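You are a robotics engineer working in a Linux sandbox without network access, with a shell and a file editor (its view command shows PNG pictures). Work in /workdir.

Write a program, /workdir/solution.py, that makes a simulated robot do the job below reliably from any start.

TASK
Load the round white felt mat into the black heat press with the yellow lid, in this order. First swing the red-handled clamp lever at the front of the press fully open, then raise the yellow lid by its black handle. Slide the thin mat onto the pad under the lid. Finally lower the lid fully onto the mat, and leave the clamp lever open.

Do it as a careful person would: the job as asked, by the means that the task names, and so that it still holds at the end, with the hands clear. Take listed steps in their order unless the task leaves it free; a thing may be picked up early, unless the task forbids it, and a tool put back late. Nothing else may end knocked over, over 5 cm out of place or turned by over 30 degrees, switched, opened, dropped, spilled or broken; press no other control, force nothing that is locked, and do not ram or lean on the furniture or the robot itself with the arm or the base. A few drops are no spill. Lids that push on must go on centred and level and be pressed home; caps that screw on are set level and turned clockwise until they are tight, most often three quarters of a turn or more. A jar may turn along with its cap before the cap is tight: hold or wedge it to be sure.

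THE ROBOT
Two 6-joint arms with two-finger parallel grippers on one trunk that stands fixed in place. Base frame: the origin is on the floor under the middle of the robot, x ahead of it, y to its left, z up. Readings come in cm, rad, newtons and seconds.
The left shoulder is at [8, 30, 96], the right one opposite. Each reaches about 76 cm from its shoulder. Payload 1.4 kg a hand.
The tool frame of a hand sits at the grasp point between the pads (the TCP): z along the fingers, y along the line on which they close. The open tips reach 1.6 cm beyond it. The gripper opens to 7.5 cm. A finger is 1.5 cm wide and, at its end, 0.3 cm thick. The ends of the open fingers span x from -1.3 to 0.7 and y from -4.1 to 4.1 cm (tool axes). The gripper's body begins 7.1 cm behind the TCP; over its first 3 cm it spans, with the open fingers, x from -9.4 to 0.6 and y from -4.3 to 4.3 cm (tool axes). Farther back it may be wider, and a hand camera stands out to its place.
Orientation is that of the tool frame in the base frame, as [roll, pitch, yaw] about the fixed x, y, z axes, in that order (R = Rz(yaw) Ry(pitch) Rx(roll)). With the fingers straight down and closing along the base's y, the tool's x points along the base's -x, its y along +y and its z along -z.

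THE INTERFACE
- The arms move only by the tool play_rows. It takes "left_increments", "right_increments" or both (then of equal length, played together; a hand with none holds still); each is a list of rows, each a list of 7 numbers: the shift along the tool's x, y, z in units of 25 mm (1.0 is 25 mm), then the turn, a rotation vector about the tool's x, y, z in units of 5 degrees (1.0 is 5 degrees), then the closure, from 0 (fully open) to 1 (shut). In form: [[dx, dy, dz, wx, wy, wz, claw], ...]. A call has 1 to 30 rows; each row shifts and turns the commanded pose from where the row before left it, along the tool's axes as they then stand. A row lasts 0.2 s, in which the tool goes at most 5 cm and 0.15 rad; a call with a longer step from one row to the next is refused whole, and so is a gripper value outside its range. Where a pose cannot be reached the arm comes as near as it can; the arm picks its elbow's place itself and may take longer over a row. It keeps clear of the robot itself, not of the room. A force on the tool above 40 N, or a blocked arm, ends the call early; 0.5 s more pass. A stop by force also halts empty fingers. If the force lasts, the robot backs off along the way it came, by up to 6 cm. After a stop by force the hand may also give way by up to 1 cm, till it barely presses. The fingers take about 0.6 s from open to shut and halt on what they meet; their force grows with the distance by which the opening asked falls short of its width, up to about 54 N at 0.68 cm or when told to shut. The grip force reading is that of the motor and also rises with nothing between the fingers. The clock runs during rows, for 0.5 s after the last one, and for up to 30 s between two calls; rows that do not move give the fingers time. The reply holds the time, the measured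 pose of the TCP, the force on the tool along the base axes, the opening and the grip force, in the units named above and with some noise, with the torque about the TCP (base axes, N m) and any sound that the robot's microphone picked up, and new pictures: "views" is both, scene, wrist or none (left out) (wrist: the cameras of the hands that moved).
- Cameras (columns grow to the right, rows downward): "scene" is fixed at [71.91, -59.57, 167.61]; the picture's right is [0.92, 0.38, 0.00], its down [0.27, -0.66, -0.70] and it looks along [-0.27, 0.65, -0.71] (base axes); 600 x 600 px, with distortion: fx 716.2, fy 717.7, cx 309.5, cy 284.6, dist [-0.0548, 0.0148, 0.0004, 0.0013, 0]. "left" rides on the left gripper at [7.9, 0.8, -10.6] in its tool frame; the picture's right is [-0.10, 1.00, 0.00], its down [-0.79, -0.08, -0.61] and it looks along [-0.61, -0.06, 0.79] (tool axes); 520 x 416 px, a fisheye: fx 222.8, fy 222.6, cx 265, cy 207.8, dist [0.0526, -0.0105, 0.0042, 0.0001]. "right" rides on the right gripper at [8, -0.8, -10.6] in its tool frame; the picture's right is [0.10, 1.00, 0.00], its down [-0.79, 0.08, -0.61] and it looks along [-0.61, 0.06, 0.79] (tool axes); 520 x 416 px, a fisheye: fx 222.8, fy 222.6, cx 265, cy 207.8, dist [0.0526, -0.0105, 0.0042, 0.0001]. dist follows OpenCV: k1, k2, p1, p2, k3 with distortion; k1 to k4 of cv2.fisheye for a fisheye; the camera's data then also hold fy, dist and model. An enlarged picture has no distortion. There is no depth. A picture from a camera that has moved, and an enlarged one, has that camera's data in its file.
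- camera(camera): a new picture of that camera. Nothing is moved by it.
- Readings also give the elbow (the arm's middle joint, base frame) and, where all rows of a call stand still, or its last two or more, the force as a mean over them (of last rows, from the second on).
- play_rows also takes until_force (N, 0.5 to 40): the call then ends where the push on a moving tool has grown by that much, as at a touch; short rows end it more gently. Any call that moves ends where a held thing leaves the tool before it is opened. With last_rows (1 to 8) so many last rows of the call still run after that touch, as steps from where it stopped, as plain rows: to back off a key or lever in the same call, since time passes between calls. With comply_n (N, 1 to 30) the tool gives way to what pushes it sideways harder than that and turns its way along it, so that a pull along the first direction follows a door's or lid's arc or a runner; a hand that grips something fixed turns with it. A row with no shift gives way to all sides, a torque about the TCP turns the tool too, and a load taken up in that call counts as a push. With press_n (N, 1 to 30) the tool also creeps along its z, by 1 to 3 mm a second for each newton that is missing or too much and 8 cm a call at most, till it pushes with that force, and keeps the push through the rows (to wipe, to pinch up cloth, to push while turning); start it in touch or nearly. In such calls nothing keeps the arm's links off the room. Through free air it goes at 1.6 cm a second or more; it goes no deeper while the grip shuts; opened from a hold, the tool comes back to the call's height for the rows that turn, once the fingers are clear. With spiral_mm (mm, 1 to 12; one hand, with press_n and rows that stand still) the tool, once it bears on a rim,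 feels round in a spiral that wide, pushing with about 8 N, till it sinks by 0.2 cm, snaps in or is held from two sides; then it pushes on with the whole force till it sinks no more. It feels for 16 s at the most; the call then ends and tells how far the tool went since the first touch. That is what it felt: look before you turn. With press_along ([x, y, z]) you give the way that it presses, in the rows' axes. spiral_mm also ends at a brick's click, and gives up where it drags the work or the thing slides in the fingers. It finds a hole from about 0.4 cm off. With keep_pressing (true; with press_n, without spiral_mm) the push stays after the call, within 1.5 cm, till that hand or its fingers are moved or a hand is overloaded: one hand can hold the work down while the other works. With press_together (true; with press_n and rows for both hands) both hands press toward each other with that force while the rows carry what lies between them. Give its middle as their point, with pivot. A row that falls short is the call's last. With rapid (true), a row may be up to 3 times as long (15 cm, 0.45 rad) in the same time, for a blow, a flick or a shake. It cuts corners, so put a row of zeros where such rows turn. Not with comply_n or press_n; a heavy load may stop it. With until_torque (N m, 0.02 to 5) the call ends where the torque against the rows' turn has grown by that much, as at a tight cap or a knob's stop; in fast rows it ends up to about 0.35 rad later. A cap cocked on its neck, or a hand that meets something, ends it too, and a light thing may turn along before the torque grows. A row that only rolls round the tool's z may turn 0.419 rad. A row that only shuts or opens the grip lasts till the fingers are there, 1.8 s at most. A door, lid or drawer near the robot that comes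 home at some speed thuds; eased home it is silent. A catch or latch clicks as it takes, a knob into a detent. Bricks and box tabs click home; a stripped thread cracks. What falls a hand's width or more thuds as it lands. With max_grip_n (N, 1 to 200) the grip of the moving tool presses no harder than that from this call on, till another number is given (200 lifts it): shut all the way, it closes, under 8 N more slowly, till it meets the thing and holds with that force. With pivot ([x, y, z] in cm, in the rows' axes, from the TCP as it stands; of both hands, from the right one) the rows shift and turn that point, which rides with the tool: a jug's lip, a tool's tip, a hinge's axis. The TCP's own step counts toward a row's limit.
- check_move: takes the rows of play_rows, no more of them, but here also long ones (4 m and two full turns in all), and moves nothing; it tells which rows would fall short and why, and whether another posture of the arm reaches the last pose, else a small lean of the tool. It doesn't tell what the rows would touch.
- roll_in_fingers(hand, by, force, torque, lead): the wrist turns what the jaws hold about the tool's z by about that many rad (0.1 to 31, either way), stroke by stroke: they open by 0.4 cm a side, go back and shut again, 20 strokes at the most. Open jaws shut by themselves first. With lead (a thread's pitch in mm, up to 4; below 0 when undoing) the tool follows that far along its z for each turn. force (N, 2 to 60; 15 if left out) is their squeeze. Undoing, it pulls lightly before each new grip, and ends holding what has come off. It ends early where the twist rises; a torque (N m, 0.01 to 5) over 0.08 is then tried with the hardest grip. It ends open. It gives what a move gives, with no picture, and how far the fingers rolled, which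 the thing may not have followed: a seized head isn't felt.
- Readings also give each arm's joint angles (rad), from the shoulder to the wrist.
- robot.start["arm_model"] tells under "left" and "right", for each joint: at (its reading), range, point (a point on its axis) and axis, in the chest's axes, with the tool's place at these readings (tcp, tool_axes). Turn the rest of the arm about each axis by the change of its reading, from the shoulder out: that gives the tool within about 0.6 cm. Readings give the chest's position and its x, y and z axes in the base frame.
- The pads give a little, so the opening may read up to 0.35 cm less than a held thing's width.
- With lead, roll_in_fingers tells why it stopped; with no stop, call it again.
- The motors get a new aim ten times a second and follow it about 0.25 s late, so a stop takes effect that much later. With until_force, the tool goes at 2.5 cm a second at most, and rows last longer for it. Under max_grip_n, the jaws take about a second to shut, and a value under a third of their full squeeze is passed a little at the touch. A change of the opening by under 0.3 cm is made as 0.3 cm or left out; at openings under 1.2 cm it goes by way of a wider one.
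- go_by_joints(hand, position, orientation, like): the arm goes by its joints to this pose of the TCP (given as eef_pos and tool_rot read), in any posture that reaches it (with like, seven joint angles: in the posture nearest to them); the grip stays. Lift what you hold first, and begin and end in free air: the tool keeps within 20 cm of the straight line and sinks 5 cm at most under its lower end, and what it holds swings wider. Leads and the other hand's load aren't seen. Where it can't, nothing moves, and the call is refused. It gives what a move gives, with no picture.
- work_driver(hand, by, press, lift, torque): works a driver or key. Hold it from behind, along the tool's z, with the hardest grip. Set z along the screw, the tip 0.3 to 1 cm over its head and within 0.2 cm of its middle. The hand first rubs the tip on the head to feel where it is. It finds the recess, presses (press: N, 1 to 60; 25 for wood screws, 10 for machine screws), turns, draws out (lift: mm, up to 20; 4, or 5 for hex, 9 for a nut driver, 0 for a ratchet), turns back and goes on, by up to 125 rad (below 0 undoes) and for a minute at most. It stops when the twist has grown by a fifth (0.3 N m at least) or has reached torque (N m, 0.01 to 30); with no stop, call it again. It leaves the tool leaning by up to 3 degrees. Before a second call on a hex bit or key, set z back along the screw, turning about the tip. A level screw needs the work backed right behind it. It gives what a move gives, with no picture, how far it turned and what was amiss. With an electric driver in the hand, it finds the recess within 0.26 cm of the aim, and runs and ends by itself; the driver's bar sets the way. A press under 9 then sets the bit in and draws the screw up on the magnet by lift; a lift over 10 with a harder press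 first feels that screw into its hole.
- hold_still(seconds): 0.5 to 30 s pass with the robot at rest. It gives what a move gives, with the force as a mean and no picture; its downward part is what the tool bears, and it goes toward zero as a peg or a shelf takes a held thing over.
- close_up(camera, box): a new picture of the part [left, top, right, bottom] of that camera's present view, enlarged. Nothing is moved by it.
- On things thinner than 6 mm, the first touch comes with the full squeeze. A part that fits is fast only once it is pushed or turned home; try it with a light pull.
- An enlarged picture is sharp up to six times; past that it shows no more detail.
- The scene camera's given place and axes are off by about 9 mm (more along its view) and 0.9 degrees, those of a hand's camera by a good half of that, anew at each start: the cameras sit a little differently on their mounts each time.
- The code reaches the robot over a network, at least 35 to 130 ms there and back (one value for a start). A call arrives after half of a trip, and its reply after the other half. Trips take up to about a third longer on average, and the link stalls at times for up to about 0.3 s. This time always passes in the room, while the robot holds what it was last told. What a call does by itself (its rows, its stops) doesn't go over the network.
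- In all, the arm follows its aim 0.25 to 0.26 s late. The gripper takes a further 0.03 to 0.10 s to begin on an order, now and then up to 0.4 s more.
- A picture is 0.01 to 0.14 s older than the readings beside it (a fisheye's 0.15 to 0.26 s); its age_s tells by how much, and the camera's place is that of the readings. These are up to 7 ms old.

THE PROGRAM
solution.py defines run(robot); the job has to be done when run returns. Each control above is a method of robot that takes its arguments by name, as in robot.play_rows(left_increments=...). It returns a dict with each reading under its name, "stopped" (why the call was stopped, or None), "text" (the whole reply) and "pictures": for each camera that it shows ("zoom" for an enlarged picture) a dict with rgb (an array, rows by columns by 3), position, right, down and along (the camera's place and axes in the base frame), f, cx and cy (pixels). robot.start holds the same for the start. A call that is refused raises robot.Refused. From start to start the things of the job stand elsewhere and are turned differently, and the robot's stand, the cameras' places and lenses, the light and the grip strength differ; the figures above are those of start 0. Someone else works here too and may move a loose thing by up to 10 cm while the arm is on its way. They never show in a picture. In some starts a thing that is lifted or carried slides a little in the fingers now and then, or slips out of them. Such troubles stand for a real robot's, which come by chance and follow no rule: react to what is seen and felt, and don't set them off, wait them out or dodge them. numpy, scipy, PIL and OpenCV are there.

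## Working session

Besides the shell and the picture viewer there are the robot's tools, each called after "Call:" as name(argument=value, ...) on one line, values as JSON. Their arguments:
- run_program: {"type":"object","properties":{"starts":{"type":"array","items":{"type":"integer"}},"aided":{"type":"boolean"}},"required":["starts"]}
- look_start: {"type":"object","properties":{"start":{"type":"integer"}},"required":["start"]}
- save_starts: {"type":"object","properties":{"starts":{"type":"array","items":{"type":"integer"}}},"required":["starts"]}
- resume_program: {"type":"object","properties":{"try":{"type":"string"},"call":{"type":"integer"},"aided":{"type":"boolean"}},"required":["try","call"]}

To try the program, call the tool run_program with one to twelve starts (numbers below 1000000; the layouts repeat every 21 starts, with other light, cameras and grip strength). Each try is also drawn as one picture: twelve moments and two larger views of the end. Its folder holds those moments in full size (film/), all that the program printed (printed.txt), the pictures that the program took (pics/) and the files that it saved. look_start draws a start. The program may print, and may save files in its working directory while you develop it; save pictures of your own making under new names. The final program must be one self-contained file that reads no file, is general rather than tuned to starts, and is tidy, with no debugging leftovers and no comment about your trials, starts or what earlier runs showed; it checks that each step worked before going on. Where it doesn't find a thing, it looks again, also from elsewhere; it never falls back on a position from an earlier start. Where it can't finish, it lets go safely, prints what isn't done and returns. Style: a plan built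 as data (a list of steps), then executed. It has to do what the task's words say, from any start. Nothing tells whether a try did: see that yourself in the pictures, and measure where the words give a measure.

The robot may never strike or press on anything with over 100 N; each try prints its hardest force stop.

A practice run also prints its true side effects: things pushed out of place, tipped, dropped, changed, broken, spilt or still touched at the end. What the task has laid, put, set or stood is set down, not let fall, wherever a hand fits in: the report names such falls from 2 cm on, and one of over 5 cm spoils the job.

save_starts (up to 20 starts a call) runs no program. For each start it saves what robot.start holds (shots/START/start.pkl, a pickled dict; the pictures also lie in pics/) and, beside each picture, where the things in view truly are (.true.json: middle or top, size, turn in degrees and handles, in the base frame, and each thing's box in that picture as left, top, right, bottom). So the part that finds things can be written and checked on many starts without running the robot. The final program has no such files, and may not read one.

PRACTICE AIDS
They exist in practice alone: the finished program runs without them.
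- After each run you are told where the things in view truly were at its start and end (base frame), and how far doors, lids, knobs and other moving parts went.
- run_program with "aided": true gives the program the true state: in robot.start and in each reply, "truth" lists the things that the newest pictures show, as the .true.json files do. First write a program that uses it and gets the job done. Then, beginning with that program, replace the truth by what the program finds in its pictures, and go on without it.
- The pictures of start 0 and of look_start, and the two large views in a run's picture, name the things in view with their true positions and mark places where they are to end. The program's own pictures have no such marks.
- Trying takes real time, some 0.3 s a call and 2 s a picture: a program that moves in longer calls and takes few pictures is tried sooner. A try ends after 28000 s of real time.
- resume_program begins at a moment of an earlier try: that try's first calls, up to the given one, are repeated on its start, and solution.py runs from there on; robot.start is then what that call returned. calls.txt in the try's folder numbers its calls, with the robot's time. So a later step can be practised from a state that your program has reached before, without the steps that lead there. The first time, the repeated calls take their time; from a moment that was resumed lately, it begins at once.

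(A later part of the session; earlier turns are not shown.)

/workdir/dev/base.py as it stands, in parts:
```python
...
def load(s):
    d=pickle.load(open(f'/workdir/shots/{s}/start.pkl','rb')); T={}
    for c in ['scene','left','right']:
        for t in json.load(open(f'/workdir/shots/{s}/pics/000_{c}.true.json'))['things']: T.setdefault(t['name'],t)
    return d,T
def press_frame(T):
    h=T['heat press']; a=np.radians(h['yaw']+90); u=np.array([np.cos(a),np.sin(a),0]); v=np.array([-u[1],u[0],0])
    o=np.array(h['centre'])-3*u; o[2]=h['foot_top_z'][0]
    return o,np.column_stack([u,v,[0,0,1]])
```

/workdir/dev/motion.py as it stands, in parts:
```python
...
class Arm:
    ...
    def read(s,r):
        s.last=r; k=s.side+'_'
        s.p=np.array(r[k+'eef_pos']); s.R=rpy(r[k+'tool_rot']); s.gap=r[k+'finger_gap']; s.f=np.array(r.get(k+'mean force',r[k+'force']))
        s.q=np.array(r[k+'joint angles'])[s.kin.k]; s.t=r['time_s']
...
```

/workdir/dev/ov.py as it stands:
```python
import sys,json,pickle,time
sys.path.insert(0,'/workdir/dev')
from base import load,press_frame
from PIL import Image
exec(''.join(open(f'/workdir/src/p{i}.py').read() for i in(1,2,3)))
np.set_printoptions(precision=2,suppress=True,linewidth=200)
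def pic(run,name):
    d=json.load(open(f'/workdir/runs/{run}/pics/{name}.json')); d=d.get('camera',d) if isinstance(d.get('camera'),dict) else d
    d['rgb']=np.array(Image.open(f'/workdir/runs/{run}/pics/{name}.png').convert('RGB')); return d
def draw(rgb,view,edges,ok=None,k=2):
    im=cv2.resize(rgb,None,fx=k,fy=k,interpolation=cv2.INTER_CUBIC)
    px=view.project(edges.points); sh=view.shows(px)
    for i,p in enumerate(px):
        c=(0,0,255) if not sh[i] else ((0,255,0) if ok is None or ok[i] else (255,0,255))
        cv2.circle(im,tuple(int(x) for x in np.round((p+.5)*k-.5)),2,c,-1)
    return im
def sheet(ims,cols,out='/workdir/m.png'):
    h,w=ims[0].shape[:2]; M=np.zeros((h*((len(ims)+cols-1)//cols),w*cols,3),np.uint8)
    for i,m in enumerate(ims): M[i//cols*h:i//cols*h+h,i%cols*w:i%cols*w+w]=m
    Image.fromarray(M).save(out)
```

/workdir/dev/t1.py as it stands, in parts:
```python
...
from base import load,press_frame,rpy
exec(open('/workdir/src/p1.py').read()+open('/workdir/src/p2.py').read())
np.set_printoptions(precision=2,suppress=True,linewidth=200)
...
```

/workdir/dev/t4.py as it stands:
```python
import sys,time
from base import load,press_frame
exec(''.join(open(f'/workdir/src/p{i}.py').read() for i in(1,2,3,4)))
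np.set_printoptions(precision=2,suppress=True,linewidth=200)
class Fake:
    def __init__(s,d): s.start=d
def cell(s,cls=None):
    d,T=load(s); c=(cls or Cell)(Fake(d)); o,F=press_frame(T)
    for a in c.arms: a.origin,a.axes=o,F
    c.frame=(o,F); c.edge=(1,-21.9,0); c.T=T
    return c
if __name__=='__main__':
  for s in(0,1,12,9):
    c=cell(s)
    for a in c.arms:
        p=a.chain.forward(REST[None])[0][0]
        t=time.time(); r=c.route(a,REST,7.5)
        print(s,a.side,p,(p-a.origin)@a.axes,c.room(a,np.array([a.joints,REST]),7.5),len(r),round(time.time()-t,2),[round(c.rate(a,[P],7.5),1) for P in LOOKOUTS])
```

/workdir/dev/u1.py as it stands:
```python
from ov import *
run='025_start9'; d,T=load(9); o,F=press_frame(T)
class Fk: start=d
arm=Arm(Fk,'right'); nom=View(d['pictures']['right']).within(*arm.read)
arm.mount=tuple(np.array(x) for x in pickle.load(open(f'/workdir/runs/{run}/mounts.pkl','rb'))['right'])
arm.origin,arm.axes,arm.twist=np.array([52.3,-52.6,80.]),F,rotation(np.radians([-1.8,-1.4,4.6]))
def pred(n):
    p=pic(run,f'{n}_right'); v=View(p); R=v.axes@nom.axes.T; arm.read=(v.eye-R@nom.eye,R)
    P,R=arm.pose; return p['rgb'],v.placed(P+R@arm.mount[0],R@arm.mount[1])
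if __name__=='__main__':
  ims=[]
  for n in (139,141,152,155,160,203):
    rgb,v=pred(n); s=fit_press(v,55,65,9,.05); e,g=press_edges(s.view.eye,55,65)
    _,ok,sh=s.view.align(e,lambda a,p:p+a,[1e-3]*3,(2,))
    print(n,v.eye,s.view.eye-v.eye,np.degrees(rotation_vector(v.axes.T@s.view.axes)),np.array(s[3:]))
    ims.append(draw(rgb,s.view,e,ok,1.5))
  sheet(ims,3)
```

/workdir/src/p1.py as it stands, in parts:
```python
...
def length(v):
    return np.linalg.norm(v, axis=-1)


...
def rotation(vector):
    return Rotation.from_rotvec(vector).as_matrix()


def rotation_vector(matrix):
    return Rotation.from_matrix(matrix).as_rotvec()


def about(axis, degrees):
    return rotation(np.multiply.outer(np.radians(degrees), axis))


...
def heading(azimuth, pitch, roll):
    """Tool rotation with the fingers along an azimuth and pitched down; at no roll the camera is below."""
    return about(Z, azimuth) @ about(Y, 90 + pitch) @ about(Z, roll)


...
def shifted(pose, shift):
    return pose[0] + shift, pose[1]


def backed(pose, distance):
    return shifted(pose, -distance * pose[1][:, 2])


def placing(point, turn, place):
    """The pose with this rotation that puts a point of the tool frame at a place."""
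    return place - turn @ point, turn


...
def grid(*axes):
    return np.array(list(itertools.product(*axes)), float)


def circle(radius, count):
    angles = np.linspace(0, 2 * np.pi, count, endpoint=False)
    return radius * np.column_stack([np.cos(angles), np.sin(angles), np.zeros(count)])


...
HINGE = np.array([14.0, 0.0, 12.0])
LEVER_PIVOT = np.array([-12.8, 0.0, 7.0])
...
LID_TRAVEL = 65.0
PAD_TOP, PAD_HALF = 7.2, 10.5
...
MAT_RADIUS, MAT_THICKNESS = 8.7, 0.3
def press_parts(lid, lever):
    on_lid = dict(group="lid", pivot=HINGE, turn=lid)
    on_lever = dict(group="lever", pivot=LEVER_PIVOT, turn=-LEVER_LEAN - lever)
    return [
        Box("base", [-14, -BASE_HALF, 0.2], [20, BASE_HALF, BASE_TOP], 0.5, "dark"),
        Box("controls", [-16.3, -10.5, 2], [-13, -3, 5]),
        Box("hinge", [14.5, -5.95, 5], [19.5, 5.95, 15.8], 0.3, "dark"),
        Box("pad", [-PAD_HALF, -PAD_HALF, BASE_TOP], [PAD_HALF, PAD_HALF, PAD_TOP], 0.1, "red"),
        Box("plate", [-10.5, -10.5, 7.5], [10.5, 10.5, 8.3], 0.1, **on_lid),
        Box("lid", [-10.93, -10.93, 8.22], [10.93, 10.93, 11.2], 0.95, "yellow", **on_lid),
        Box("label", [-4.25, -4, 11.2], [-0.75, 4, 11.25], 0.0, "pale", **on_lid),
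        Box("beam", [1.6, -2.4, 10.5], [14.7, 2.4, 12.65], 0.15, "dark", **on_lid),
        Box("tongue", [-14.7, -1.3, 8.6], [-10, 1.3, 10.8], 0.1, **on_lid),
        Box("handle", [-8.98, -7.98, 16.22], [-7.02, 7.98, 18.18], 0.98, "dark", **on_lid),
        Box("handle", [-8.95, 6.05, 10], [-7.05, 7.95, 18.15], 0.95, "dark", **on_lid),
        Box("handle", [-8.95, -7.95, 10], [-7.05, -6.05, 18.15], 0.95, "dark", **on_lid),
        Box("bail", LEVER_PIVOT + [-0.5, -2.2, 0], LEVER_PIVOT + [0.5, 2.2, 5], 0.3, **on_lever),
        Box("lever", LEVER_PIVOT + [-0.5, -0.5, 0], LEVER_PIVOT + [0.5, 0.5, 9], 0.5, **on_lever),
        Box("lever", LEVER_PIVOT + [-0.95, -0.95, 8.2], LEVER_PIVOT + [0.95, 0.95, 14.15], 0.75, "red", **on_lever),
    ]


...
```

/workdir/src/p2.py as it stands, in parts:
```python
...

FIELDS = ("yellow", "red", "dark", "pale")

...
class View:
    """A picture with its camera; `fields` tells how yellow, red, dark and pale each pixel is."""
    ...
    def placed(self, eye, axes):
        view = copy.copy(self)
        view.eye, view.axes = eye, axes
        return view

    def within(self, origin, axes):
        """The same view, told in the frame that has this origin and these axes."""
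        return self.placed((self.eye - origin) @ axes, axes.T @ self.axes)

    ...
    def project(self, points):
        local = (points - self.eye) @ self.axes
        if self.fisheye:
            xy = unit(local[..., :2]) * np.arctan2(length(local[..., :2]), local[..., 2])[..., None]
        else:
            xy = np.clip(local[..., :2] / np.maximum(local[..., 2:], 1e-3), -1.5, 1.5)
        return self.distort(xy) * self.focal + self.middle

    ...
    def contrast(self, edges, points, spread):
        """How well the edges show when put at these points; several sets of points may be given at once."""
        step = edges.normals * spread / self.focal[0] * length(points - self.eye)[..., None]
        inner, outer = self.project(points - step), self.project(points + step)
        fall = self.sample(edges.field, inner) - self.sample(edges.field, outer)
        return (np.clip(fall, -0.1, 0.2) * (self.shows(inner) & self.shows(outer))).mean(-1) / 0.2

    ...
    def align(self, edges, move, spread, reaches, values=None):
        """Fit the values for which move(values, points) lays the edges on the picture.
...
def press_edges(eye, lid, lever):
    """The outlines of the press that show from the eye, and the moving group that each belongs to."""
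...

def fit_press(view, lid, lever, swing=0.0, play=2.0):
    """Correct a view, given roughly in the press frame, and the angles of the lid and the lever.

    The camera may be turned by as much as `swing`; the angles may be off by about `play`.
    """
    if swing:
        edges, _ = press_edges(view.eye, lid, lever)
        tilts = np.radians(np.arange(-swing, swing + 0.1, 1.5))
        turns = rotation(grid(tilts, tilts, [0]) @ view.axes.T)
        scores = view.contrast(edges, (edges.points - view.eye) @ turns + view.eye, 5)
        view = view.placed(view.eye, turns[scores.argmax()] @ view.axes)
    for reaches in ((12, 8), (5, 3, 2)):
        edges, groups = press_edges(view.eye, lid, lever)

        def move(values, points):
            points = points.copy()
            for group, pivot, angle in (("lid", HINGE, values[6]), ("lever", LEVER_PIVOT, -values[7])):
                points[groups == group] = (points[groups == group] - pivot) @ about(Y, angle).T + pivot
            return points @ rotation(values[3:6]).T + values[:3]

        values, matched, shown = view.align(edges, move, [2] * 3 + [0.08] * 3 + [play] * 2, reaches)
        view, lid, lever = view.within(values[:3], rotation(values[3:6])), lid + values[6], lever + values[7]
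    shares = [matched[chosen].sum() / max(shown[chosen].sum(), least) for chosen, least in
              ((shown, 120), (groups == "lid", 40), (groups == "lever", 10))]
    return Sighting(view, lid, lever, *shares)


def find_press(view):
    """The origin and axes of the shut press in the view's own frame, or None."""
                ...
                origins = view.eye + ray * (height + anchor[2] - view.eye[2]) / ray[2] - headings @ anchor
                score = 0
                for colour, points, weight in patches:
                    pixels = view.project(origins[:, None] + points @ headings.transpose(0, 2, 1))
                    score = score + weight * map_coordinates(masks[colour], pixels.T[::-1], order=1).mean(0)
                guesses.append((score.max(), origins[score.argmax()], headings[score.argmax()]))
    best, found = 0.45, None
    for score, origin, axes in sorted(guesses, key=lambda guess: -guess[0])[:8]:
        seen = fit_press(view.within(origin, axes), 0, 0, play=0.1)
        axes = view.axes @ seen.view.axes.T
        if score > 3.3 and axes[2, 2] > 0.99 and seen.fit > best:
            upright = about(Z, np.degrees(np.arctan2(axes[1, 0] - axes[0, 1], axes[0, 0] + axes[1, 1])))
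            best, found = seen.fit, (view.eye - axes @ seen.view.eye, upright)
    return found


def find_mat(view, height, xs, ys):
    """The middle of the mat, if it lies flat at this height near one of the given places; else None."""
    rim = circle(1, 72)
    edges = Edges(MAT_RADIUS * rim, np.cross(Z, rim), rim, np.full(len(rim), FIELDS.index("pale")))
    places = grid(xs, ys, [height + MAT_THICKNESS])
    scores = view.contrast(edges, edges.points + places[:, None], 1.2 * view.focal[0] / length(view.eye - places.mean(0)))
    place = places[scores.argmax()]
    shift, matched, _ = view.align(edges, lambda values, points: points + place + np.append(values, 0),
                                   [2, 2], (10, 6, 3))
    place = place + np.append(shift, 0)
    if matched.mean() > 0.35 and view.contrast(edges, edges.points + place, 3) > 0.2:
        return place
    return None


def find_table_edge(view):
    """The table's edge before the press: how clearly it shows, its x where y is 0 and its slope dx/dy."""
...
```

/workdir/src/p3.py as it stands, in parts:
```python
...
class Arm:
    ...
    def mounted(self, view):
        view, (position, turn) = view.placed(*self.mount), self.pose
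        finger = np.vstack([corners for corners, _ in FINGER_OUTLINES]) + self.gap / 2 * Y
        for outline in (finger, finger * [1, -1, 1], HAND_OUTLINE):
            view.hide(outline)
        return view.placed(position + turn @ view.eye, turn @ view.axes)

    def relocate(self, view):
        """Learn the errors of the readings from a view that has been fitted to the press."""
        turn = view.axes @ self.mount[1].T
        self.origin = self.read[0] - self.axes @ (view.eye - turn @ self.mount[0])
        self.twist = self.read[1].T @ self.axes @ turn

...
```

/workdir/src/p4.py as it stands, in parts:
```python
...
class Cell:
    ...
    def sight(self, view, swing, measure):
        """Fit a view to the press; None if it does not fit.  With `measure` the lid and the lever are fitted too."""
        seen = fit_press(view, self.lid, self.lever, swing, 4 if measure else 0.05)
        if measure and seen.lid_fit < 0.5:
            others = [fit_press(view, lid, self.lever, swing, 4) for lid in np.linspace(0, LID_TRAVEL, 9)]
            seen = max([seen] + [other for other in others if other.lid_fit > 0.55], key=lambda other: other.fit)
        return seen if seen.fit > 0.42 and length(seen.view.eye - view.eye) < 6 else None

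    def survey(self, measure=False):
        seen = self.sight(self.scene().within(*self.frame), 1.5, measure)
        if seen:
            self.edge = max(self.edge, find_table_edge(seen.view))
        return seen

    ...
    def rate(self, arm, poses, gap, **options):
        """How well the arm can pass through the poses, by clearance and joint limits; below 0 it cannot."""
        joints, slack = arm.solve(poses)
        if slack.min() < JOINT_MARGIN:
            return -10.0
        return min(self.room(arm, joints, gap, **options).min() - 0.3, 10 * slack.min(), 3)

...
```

View /workdir/m.png

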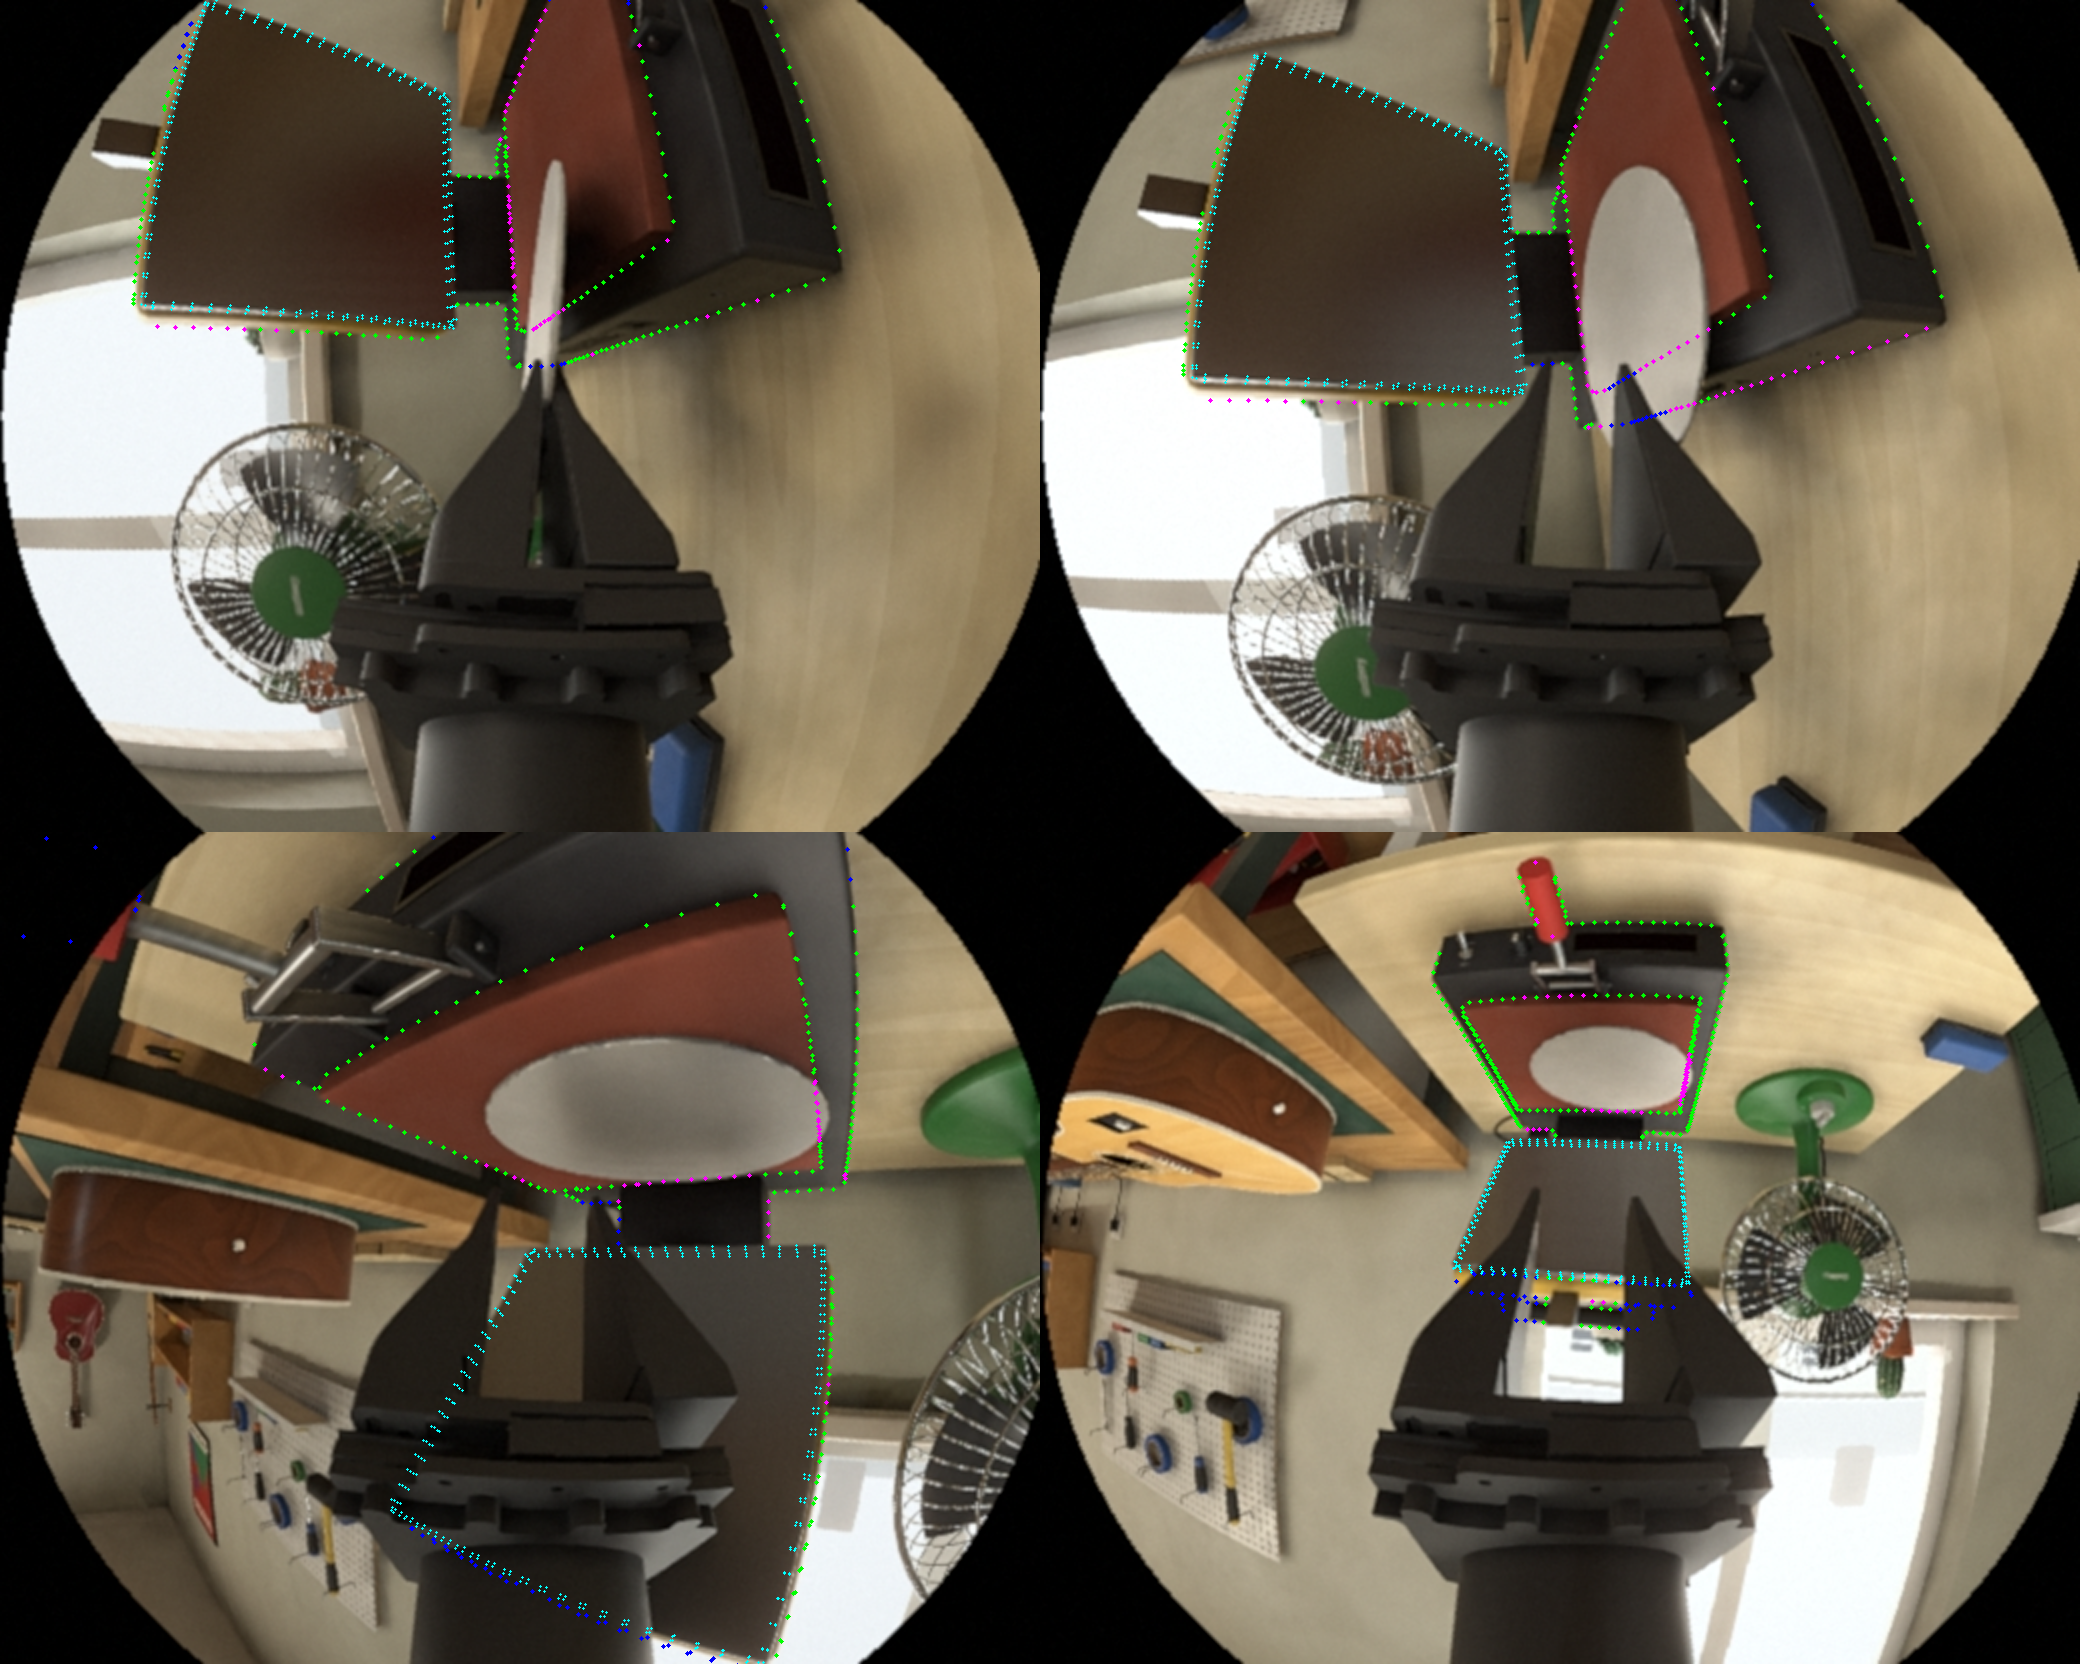

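```bash
cd /workdir; python3 - <<'EOF'
p='src/p2.py'; s=open(p).read()
a=s.index('def fit_press'); b=s.index('    shares = [')
s=s[:a]+'''def fit_press(view, lid, lever, swing=0.0, play=2.0, doubt=1.0):
    """Correct a view, given roughly in the press frame, and the angles of the lid and the lever.

    The camera may be turned by as much as `swing` and off its place by about `doubt`; the angles
    may be off by about `play`.
    """
    rough, values = view, np.zeros(8)

    def move(values, points):
        points = points.copy()
        for group, pivot, angle in (("lid", HINGE, values[6]), ("lever", LEVER_PIVOT, -values[7])):
            points[groups == group] = (points[groups == group] - pivot) @ about(Y, angle).T + pivot
        return (points - rough.eye - values[:3]) @ rotation(values[3:6]) + rough.eye

    if swing:
        edges, _ = press_edges(view.eye, lid, lever)
        tilts = np.radians(np.arange(-swing, swing + 0.1, 1.5))
        turns = grid(tilts, tilts, [0]) @ view.axes.T
        values[3:6] = turns[view.contrast(edges, (edges.points - view.eye) @ rotation(turns) + view.eye, 5).argmax()]
    for reaches in ((12, 8), (5, 3, 2)):
        edges, groups = press_edges(view.eye, lid, lever)
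        values, matched, shown = rough.align(edges, move, [DB * doubt] * 3 + [DR * doubt] * 3 + [play] * 2, reaches, values)
        view = rough.placed(rough.eye + values[:3], rotation(values[3:6]) @ rough.axes)
        lid, lever, values[6:] = lid + values[6], lever + values[7], 0
'''+s[b:]
s=s.replace('places = grid(xs, ys, [height + MAT_THICKNESS])','places = grid(xs, ys, [height + MAT_THICKNESS / 2])').replace('        return place\n    return None','        return place + MAT_THICKNESS / 2 * Z\n    return None')
s=s.replace('FIELDS = (','DB, DR = 0.4, 0.02\nFIELDS = (')
open(p,'w').write(s)
EOF
cd dev; cat > u4.py <<'EOF'
from u1 import *
import ov
L=(('007',0,7.5,(-2.9,25.8)),('011',0,7.5,(-2.9,25.8)),('033',0,5.2,None),('052',46.6,5.2,None),('057',46.6,5.2,None),('074',55.4,5.2,None),('078',55.4,5.2,(-2.9,25.8)),(119,55.4,.2,None),(126,55.4,.2,None),(139,55.1,2.2,(.5,7.9)),(141,55.1,3,(.5,7.9)),(152,55.1,3,(.5,7.9)),(155,55.1,3,(.5,7.9)),(158,55.1,3,(.5,7.9)),(160,55.1,3,(.5,7.9)),(171,55.1,3,(.5,7.9)),(180,55.1,3,(.5,7.9)),(203,54.8,3,(1.3,2.3)),(205,54.8,3,(1.3,2.3)),(222,54.8,3,(1.3,2.3)),(230,54.8,3,(1.3,2.3)),(240,54.4,3,(.9,.3)),('081',55.4,3,(-2.9,25.8)),('087',55.4,3,(-2.9,25.8)),('098',55.4,3,(-17.4,24.3)),(101,55.4,5.1,(-17.4,24.3)),(109,55.4,5.1,(-17.4,24.3)),(244,54.4,5.2,None),(259,11.2,5.2,None))
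pp=ov.press_parts
def withplate(lid,lever):
    P=pp(lid,lever); P[4].colour='dark'; return P
def test(show,noise=0):
  rng=np.random.default_rng(1); out=[];ms=[];fs=[]
  for n,lid,g,m in L:
    rgb,v=pred(n); arm.gap=g; v=arm.mounted(v)
    if noise: v=v.placed(v.eye+rng.normal(0,noise,3),rotation(rng.normal(0,.03*noise,3))@v.axes)
    s=fit_press(v,lid,0 if n in('007','011') else 65,9,PL)
    f=None if m is None else (find_mat(s.view,PAD_TOP,np.arange(-9,10),np.arange(-10,11)) if m[1]<20 else find_mat(s.view,0,np.arange(-26,16),np.arange(-40,41)))
    P0=arm.pose; o0,t0=arm.origin,arm.twist; arm.relocate(s.view); P1=arm.pose; arm.origin,arm.twist=o0,t0
    out.append(P1[0]-P0[0]); fs.append(s.fit)
    if f is not None: ms.append(f[:2]-m)
    if show: print(n,v.eye.round(0),'dTCP',P1[0]-P0[0],'dR',np.degrees(rotation_vector(P1[1]@P0[1].T)).round(1),np.array(s[3:]),round(s.lid-lid,1),None if f is None else f[:2]-m)
  out=np.array(out); ms=np.array(ms); print('  tcp sd',out.std(0),'max',abs(out-out.mean(0)).max().round(2),'mat',len(ms),ms.mean(0),ms.std(0),abs(ms).max().round(2),'fit',np.mean(fs).round(2),np.min(fs).round(2))
if __name__=='__main__':
 PL=.3
 for plate in (0,1):
  ov.press_parts=withplate if plate else pp
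  for db,dr in ((2,.08),(.4,.02),(.2,.01)):
    ov.DB,ov.DR=db,dr; print(plate,db,dr); test(0); test(0,1)
EOF
python3 u4.py
```

```text
0 2 0.08
  tcp sd [0.55 0.3  0.27] max 2.07 mat 21 [-0.13  0.05] [0.33 0.17] 1.53 fit 0.78 0.56
  tcp sd [0.82 0.36 0.6 ] max 3.19 mat 20 [-0.14  0.03] [0.36 0.17] 1.61 fit 0.75 0.1
0 0.4 0.02
  tcp sd [0.26 0.21 0.23] max 0.66 mat 21 [-0.09  0.01] [0.15 0.15] 0.47 fit 0.77 0.54
  tcp sd [0.44 0.51 0.74] max 3.26 mat 20 [-0.05 -0.04] [0.3  0.28] 0.95 fit 0.69 0.04
0 0.2 0.01
  tcp sd [0.18 0.16 0.22] max 0.48 mat 21 [-0.06 -0.04] [0.22 0.2 ] 0.68 fit 0.74 0.49
  tcp sd [0.79 0.69 0.84] max 3.37 mat 20 [ 0.   -0.15] [1.32 0.76] 4.97 fit 0.53 0.05
1 2 0.08
  tcp sd [0.43 0.31 0.25] max 1.71 mat 20 [-0.07  0.06] [0.1  0.12] 0.41 fit 0.78 0.57
  tcp sd [0.66 0.31 0.67] max 3.25 mat 19 [-0.14  0.03] [0.35 0.16] 1.57 fit 0.76 0.18
1 0.4 0.02
  tcp sd [0.28 0.23 0.22] max 0.69 mat 21 [-0.08  0.04] [0.12 0.13] 0.45 fit 0.77 0.56
  tcp sd [0.43 0.41 0.73] max 3.33 mat 20 [-0.05 -0.03] [0.23 0.27] 1.02 fit 0.71 0.04
1 0.2 0.01
  tcp sd [0.19 0.17 0.22] max 0.48 mat 21 [-0.08 -0.03] [0.23 0.19] 0.75 fit 0.74 0.52
  tcp sd [0.71 0.67 0.79] max 3.18 mat 19 [-0.29 -0.01] [0.61 0.56] 1.56 fit 0.56 0.03
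```

```bash
cd /workdir; python3 - <<'EOF'
p='src/p2.py'; s=open(p).read()
s=s.replace('DB, DR = 0.4, 0.02\n','').replace('[DB * doubt] * 3 + [DR * doubt] * 3','[doubt] * 3 + [doubt / 20] * 3').replace('play=2.0, doubt=1.0','play=0.1, doubt=2.0').replace('0, 0, play=0.1)','0, 0)')
open(p,'w').write(s)
p='src/p1.py'; s=open(p).read()
s=s.replace('[10.5, 10.5, 8.3], 0.1, **on_lid','[10.5, 10.5, 8.3], 0.1, "dark", **on_lid')
open(p,'w').write(s)
p='src/p4.py'; s=open(p).read()
a=s.index('        seen = fit_press(view, self.lid'); b=s.index('    def survey')
s=s[:a]+'''        play = 4 if measure else 0.3
        seen, loose = (fit_press(view, self.lid, self.lever, swing, play, doubt) for doubt in (0.4, 2.0))
        seen = loose if loose.fit > seen.fit + 0.04 else seen
        if measure and seen.lid_fit < 0.5:
            others = [fit_press(view, lid, self.lever, swing, play) for lid in np.linspace(0, LID_TRAVEL, 9)]
            seen = max([seen] + [other for other in others if other.lid_fit > 0.55], key=lambda other: other.fit)
        return seen if seen.fit > 0.47 and length(seen.view.eye - view.eye) < 6 else None

'''+s[b:]
open(p,'w').write(s)
EOF
cd dev; cat > u5.py <<'EOF'
from u1 import *
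import time
for n,lid,lev in (('008',0,0),('029',0,65),('050',46.6,65),('075',55.4,65),('150',55.1,65),('241',54.4,65),('257',11.2,65),('269',.1,65)):
    p=pic(run,f'{n}_scene'); v=View(p).within(o,F)
    for db in (.4,2):
        t=time.time(); s=fit_press(v,lid+2,lev-2,1.5,4,db); print(n,db,np.array(s[3:]),'dlid %.1f dlev %.1f'%(s.lid-lid,s.lever-lev),s.view.eye-v.eye,round(time.time()-t,2))
R=[]
for st in range(40):
    d_,T=load(st); oo,FF=press_frame(T); v=View(d_['pictures']['scene']); f=find_press(v)
    if f is None: print(st,None); continue
    s=fit_press(v.within(*f),0,0,1.5,4,.4); m=find_mat(s.view,0,np.arange(-26,16),np.arange(-40,41)); mt=(np.array(T['felt slipmat']['centre'])-oo)@FF
    print(st,(f[0]-oo).round(1),np.degrees(rotation_vector(f[1]@FF.T))[2].round(1),np.array(s[3:]),'lid %.1f lev %.1f'%(s.lid,s.lever),None if m is None else (m-mt)[:2],np.array(find_table_edge(s.view)))
EOF
python3 u5.py
```

```text
008 0.4 [0.78 0.83 0.34] dlid -0.6 dlev 0.1 [ 0.08  0.08 -0.2 ] 0.08
008 2 [0.81 0.84 0.31] dlid -0.6 dlev -0.0 [ 0.49 -0.04 -0.41] 0.08
029 0.4 [0.8  0.82 0.59] dlid -0.5 dlev 1.5 [ 0.14  0.07 -0.17] 0.08
029 2 [0.82 0.83 0.62] dlid -0.6 dlev 1.4 [ 0.52 -0.06 -0.39] 0.09
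050 0.4 [0.77 0.82 0.66] dlid -0.7 dlev 0.6 [-0.15  0.41  0.28] 0.09
050 2 [0.76 0.81 0.66] dlid -0.7 dlev 0.8 [-0.23  0.52  0.3 ] 0.09
075 0.4 [0.74 0.78 0.66] dlid -1.0 dlev 1.1 [-0.17  0.52  0.27] 0.08
075 2 [0.74 0.78 0.66] dlid -0.9 dlev 1.1 [-0.15  0.68  0.29] 0.08
150 0.4 [0.74 0.78 0.66] dlid -1.0 dlev 1.0 [-0.18  0.5   0.26] 0.08
150 2 [0.74 0.78 0.66] dlid -1.0 dlev 1.1 [-0.21  0.61  0.28] 0.08
241 0.4 [0.7  0.73 0.66] dlid -0.8 dlev 1.1 [-0.12  0.46  0.28] 0.08
241 2 [0.72 0.77 0.66] dlid -0.7 dlev 1.0 [0.03 0.71 0.3 ] 0.08
257 0.4 [0.78 0.83 0.62] dlid -0.3 dlev 0.7 [-0.06  0.26  0.06] 0.08
257 2 [0.81 0.87 0.66] dlid 0.2 dlev 0.0 [0.   0.73 0.35] 0.08
269 0.4 [0.81 0.83 0.62] dlid -0.5 dlev 1.6 [ 0.11  0.04 -0.22] 0.09
269 2 [0.81 0.83 0.62] dlid -0.6 dlev 1.5 [ 0.44 -0.19 -0.49] 0.08
0 [0.  0.2 1.2] -0.0 [0.75 0.73 0.29] lid 0.3 lev 1.5 [0.06 0.27] [  0.77 -23.1    0.03]
1 [ 0.4 -0.1  0.9] -0.2 [0.74 0.79 0.31] lid -0.0 lev 0.4 [-0.1   0.23] [  1.82 -22.     0.  ]
2 [-0.3 -0.5 -0.3] 0.3 [0.73 0.79 0.45] lid -0.4 lev -1.4 [ 0.13 -0.11] [  1.28 -21.8    0.01]
3 [ 1.  -0.3  0.6] 0.5 [0.81 0.87 0.5 ] lid -0.3 lev -0.1 [0.15 0.06] [  1.06 -21.8    0.01]
4 [-1.7  0.5 -2.1] 0.2 [0.77 0.81 0.28] lid 0.4 lev -0.9 [-0.22 -0.12] [  1.65 -22.1    0.  ]
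5 [-1.1 -0.8  0.9] 0.3 [0.73 0.74 0.56] lid -0.1 lev -0.3 [ 0.12 -0.1 ] [  1.12 -22.     0.01]
6 [-1.  -1.9  0. ] -1.5 [0.85 0.88 0.68] lid -0.4 lev -0.6 [ 0.22 -0.03] [  1.16 -21.8    0.01]
7 [0.7 0.8 0.4] 0.1 [0.82 0.9  0.65] lid -0.3 lev -0.1 [ 0.15 -0.  ] [  0.99 -21.6    0.  ]
8 [ 0.2  0.2 -1.1] 0.1 [0.71 0.73 0.35] lid -0.7 lev 0.4 [ 0.13 -0.23] [  1.64 -21.8    0.  ]
9 [ 0.2 -1.4 -0.4] 0.4 [0.79 0.85 0.28] lid -0.6 lev -0.6 [ 0.18 -0.26] [  1.6 -21.4   0. ]
10 [-0.3  0.4  1.7] -0.2 [0.78 0.76 0.44] lid 0.3 lev 0.4 [0.01 0.3 ] [  1.77 -21.9   -0.  ]
11 [ 0.5 -2.7  1.1] -0.7 [0.81 0.82 0.74] lid -0.3 lev 0.3 [ 0.16 -0.23] [  1.45 -21.8    0.01]
12 [-2.1  1.2  1.2] 0.4 [0.75 0.81 0.44] lid -0.3 lev 1.0 [0.06 0.38] [  1.7 -22.    0. ]
13 [-0.5 -0.1  1. ] -0.3 [0.85 0.91 0.48] lid 0.9 lev 1.9 [-0.3   0.06] [  1.27 -22.1    0.  ]
14 [-1.3  0.1 -1.3] -0.5 [0.81 0.88 0.68] lid -0.1 lev -0.1 [ 0.04 -0.15] [  1.27 -21.9    0.  ]
15 [-1.2  0.   0.4] 0.1 [0.7  0.72 0.43] lid -0.4 lev -0.0 [ 0.14 -0.14] [  1.53 -22.     0.01]
16 [-1.   2.4 -1.5] 0.1 [0.71 0.8  0.38] lid -0.4 lev 0.9 [ 0.09 -0.51] [  1.31 -21.7    0.  ]
17 [-0.1  1.5  0.8] -0.4 [0.65 0.75 0.38] lid -0.2 lev 0.2 [0.14 0.08] [  0.97 -21.5   -0.01]
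18 [-0.5 -1.   0.5] -0.9 [0.72 0.8  0.41] lid -0.3 lev 0.7 [ 0.06 -0.07] [  1.04 -21.7    0.  ]
19 [1.9 2.  0.2] 0.1 [0.77 0.8  0.37] lid -1.1 lev 1.4 [ 0.07 -0.1 ] [  0.61 -22.1    0.01]
20 [-1.2 -0.8  0.8] 0.5 [0.79 0.84 0.33] lid 0.1 lev -0.1 [-0.04  0.17] [  1.67 -22.     0.  ]
21 [ 1.   0.5 -1.4] 0.2 [0.82 0.87 0.6 ] lid -0.1 lev 0.4 None [  0.96 -21.9    0.  ]
22 [ 1.2 -1.6  1.2] -0.7 [0.72 0.71 0.46] lid 0.3 lev -0.0 [-0.02 -0.03] [  0.7  -21.9   -0.02]
23 [0.4 1.5 0.4] -0.3 [0.78 0.83 0.43] lid -0.0 lev 0.3 [-0.04 -0.18] [  1.37 -21.7   -0.  ]
24 [-1.4  1.2 -0.8] -0.3 [0.76 0.81 0.35] lid -0.2 lev -0.7 [ 0.12 -0.04] [  1.61 -21.9    0.  ]
25 [ 1.6  1.1 -0.2] 0.8 [0.7  0.83 0.44] lid -0.4 lev -0.2 [ 0.08 -0.03] [  0.96 -21.6    0.  ]
26 [2.  0.7 0. ] -0.4 [0.63 0.74 0.47] lid -1.4 lev 0.8 [ 0.56 -0.14] [  1.13 -21.     0.  ]
27 [-0.3 -0.8  2.3] 1.0 [0.68 0.8  0.57] lid -0.3 lev 0.1 [ 0.23 -0.06] [  1.27 -21.9    0.02]
28 [-1.4 -0.6 -0.8] 0.4 [0.75 0.74 0.47] lid -0.1 lev 0.1 [0.09 0.01] [  1.27 -21.8    0.  ]
29 [ 0.4 -1.1 -0.7] 0.4 [0.7  0.73 0.36] lid -0.2 lev 0.3 [-0.23 -0.4 ] [  1.75 -22.1   -0.  ]
30 [ 1.  -2.2  1. ] 0.6 [0.64 0.69 0.38] lid -0.5 lev -1.2 [ 0.09 -0.02] [  1.22 -21.8    0.01]
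31 [ 0.1 -1.   2.9] -0.4 [0.82 0.91 0.42] lid -0.3 lev 0.7 [ 0.01 -0.12] [  1.28 -21.8    0.  ]
32 [ 0.7 -1.3  1.7] -0.0 [0.71 0.76 0.38] lid -0.4 lev 0.8 [ 0.25 -0.2 ] [  1.26 -21.7    0.01]
33 [-0.   0.9  0.3] -0.1 [0.8  0.89 0.47] lid -0.4 lev -0.1 [0.07 0.01] [  1.7 -21.8  -0. ]
34 [0.  0.8 0.2] 0.5 [0.84 0.89 0.46] lid -0.2 lev 0.9 None [  1.61 -21.9    0.  ]
35 [-0.2 -1.8  0.4] 0.2 [0.72 0.75 0.56] lid 1.1 lev -0.7 [-0.32 -0.28] [  1.85 -22.1    0.  ]
36 [-0.8 -2.1 -3.2] 0.3 [0.61 0.64 0.36] lid -0.1 lev -2.8 [0.19 0.31] [  1.3 -21.9  -0. ]
37 [-1.1 -2.9  1. ] 0.8 [0.71 0.77 0.36] lid -0.5 lev -0.8 [0.28 0.05] [  1.22 -21.9    0.02]
38 [ 0.1 -1.1  1.5] 0.3 [0.81 0.83 0.68] lid 0.3 lev -0.1 [ 0.11 -0.1 ] [  1.11 -22.     0.01]
39 [ 1.1 -0.3 -0. ] -1.1 [0.82 0.86 0.46] lid -0.1 lev 0.3 [-0.06  0.04] [  1.48 -22.1    0.  ]
```

```bash
cd /workdir/dev; cat > u6.py <<'EOF'
from u1 import *
R=heading(-45,12,-90); print(R); H=np.array([2.8,0,7.8]); print(R@H, np.array([-5.65,10.62,11.27])+R@H)
rgb,v=pred(119); arm.gap=.2; v=arm.mounted(v); s=fit_press(v,55,65,9,.3,.4); arm.relocate(s.view); P,R=arm.pose; print(P,R)
p=pic(run,'120_scene'); sv=fit_press(View(p).within(o,F),55,65,1.5,.3,.4).view
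near=np.arange(-4,5); pl=find_mat(sv.within(P,R[:,[2,0,1]]),-MAT_THICKNESS,H[2]+near,H[0]+near); print(pl)
im=cv2.resize(p['rgb'],None,fx=2,fy=2)
for h,c in((H,(0,0,255)),(pl[[1,2,0]],(0,255,0))):
    for q in sv.project(P+(h+circle(MAT_RADIUS,60)[:,[0,2,1]])@R.T): cv2.circle(im,tuple(int(x) for x in q*2+.5),1,c,-1)
Image.fromarray(im[300:1100,400:1200]).save('/workdir/m.png')
EOF
python3 u6.py
```

```text
[[-0.71 -0.15  0.69]
 [-0.71  0.15 -0.69]
 [-0.   -0.98 -0.21]]
[ 3.42 -7.37 -1.62] [-2.23  3.25  9.65]
[-15.06  29.07  13.53] [[-0.35 -0.2   0.92]
 [-0.94  0.04 -0.35]
 [ 0.03 -0.98 -0.2 ]]
[ 8.07 -1.92  0.  ]
```

View /workdir/m.png

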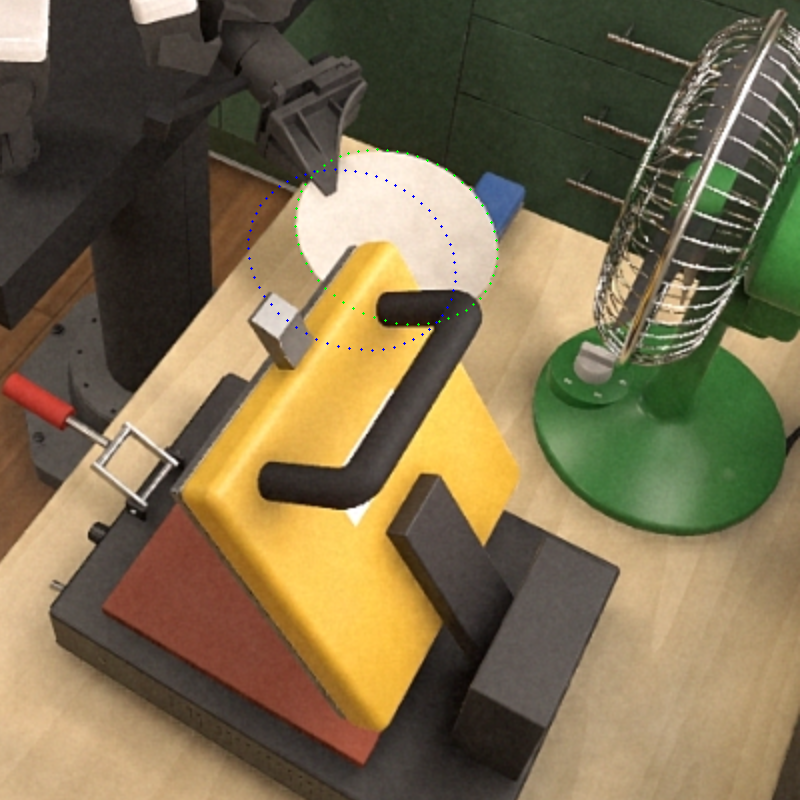

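```bash
cd /workdir/dev; cat > u7.py <<'EOF'
exec(open('t4.py').read().split("if __name__")[0]); exec(open('/workdir/src/p5.py').read())
held=np.array([-2,0,8.])
for s in (0,1,12,9):
    c=cell(s,Job); c.lid=55; c.lever=65
    for arm in c.arms:
      for pitch in (12,18,25):
        row=[]
        for az in (35,45,55,65,75,85):
            inner=heading(-az,pitch,-90); off=(np.array([[.7,0,1.6],[-1.3,0,1.6]])-held)@inner.T; v=PAD_HALF+.6-off[:,1].min()
            r=[]
            for u in (0,-2):
                inside=placing(held,inner,np.array([u,v,10.6])); down=shifted(inside,(7.8-inside[0][2])*Z)
                r.append(c.rate(arm,[inside,down,backed(down,5)],2.2,touch=['base','pad']))
            row.append('%d v%.1f %5.1f %5.1f'%(az,v,*r))
        print(s,arm.side[0],pitch,' | '.join(row))
EOF
python3 u7.py
```

```text
0 r 12 35 v9.7   3.0   3.0 | 45 v8.6   3.0   3.0 | 55 v7.5   3.0   2.9 | 65 v6.6   1.3   1.3 | 75 v5.8 -10.0 -10.0 | 85 v5.1 -10.0 -10.0
0 r 18 35 v9.8   3.0   3.0 | 45 v8.7   3.0   3.0 | 55 v7.7   3.0   3.0 | 65 v6.7   2.0   2.0 | 75 v5.9   1.1   1.0 | 85 v5.3 -10.0 -10.0
0 r 25 35 v10.0   3.0   3.0 | 45 v8.9   3.0   3.0 | 55 v7.9   3.0   3.0 | 65 v7.0   3.0   3.0 | 75 v6.2 -10.0   2.2 | 85 v5.6 -10.0 -10.0
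0 l 12 35 v9.7   1.0 -10.0 | 45 v8.6   2.6   2.4 | 55 v7.5   3.0   3.0 | 65 v6.6   3.0   3.0 | 75 v5.8   3.0   3.0 | 85 v5.1   1.9   3.0
0 l 18 35 v9.8 -10.0 -10.0 | 45 v8.7   1.6   1.3 | 55 v7.7   3.0   2.8 | 65 v6.7   3.0   3.0 | 75 v5.9   3.0   3.0 | 85 v5.3   1.9   3.0
0 l 25 35 v10.0 -10.0 -10.0 | 45 v8.9   0.7 -10.0 | 55 v7.9   2.4   2.2 | 65 v7.0   3.0   3.0 | 75 v6.2   3.0   3.0 | 85 v5.6   1.8   3.0
1 r 12 35 v9.7   3.0   3.0 | 45 v8.6   3.0   3.0 | 55 v7.5   3.0   3.0 | 65 v6.6   1.4   1.4 | 75 v5.8 -10.0 -10.0 | 85 v5.1 -10.0 -10.0
1 r 18 35 v9.8   3.0   3.0 | 45 v8.7   3.0   3.0 | 55 v7.7   3.0   3.0 | 65 v6.7   2.1   2.1 | 75 v5.9 -10.0 -10.0 | 85 v5.3 -10.0 -10.0
1 r 25 35 v10.0   3.0   3.0 | 45 v8.9   3.0   3.0 | 55 v7.9   3.0   3.0 | 65 v7.0   1.3   3.0 | 75 v6.2 -10.0 -10.0 | 85 v5.6 -10.0 -10.0
1 l 12 35 v9.7   1.9   1.6 | 45 v8.6   3.0   2.9 | 55 v7.5   3.0   3.0 | 65 v6.6   3.0   3.0 | 75 v5.8   3.0   3.0 | 85 v5.1   1.9   3.0
1 l 18 35 v9.8   0.7 -10.0 | 45 v8.7   2.3   2.1 | 55 v7.7   3.0   3.0 | 65 v6.7   3.0   3.0 | 75 v5.9   3.0   3.0 | 85 v5.3   1.9   3.0
1 l 25 35 v10.0 -10.0 -10.0 | 45 v8.9   1.6   1.3 | 55 v7.9   3.0   2.9 | 65 v7.0   3.0   3.0 | 75 v6.2   3.0   3.0 | 85 v5.6   1.8   3.0
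12 r 12 35 v9.7   3.0   3.0 | 45 v8.6   3.0   3.0 | 55 v7.5   2.2   2.1 | 65 v6.6   0.7   0.6 | 75 v5.8 -10.0 -10.0 | 85 v5.1 -10.0 -10.0
12 r 18 35 v9.8   3.0   3.0 | 45 v8.7   3.0   3.0 | 55 v7.7   2.8   2.7 | 65 v6.7   1.5   1.5 | 75 v5.9 -10.0 -10.0 | 85 v5.3 -10.0 -10.0
12 r 25 35 v10.0   3.0   3.0 | 45 v8.9   3.0   3.0 | 55 v7.9   3.0   3.0 | 65 v7.0 -10.0   2.6 | 75 v6.2 -10.0 -10.0 | 85 v5.6 -10.0 -10.0
12 l 12 35 v9.7   1.9   1.5 | 45 v8.6   3.0   2.9 | 55 v7.5   3.0   3.0 | 65 v6.6   2.9   2.7 | 75 v5.8   3.0   3.0 | 85 v5.1   1.9   3.0
12 l 18 35 v9.8   0.7 -10.0 | 45 v8.7   2.4   2.1 | 55 v7.7   3.0   3.0 | 65 v6.7   3.0   3.0 | 75 v5.9   3.0   3.0 | 85 v5.3   1.9   3.0
12 l 25 35 v10.0 -10.0 -10.0 | 45 v8.9   1.7   1.3 | 55 v7.9   3.0   3.0 | 65 v7.0   3.0   3.0 | 75 v6.2   3.0   3.0 | 85 v5.6   1.8   3.0
9 r 12 35 v9.7   1.6   1.0 | 45 v8.6   3.0   2.9 | 55 v7.5   1.3   1.2 | 65 v6.6 -10.0 -10.0 | 75 v5.8 -10.0 -10.0 | 85 v5.1 -10.0 -10.0
9 r 18 35 v9.8   3.0   2.3 | 45 v8.7   3.0   3.0 | 55 v7.7   2.1   2.0 | 65 v6.7   1.1   1.0 | 75 v5.9   0.7   0.7 | 85 v5.3  -1.0   0.8
9 r 25 35 v10.0   3.0   3.0 | 45 v8.9   3.0   3.0 | 55 v7.9   3.0   3.0 | 65 v7.0   2.3   2.3 | 75 v6.2   2.0   2.0 | 85 v5.6  -1.1   0.9
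9 l 12 35 v9.7 -10.0 -10.0 | 45 v8.6 -10.0 -10.0 | 55 v7.5 -10.0 -10.0 | 65 v6.6 -10.0 -10.0 | 75 v5.8 -10.0 -10.0 | 85 v5.1 -10.0 -10.0
9 l 18 35 v9.8 -10.0 -10.0 | 45 v8.7 -10.0 -10.0 | 55 v7.7 -10.0 -10.0 | 65 v6.7 -10.0 -10.0 | 75 v5.9 -10.0 -10.0 | 85 v5.3 -10.0 -10.0
9 l 25 35 v10.0 -10.0 -10.0 | 45 v8.9 -10.0 -10.0 | 55 v7.9 -10.0 -10.0 | 65 v7.0 -10.0 -10.0 | 75 v6.2 -10.0 -10.0 | 85 v5.6 -10.0 -10.0
```

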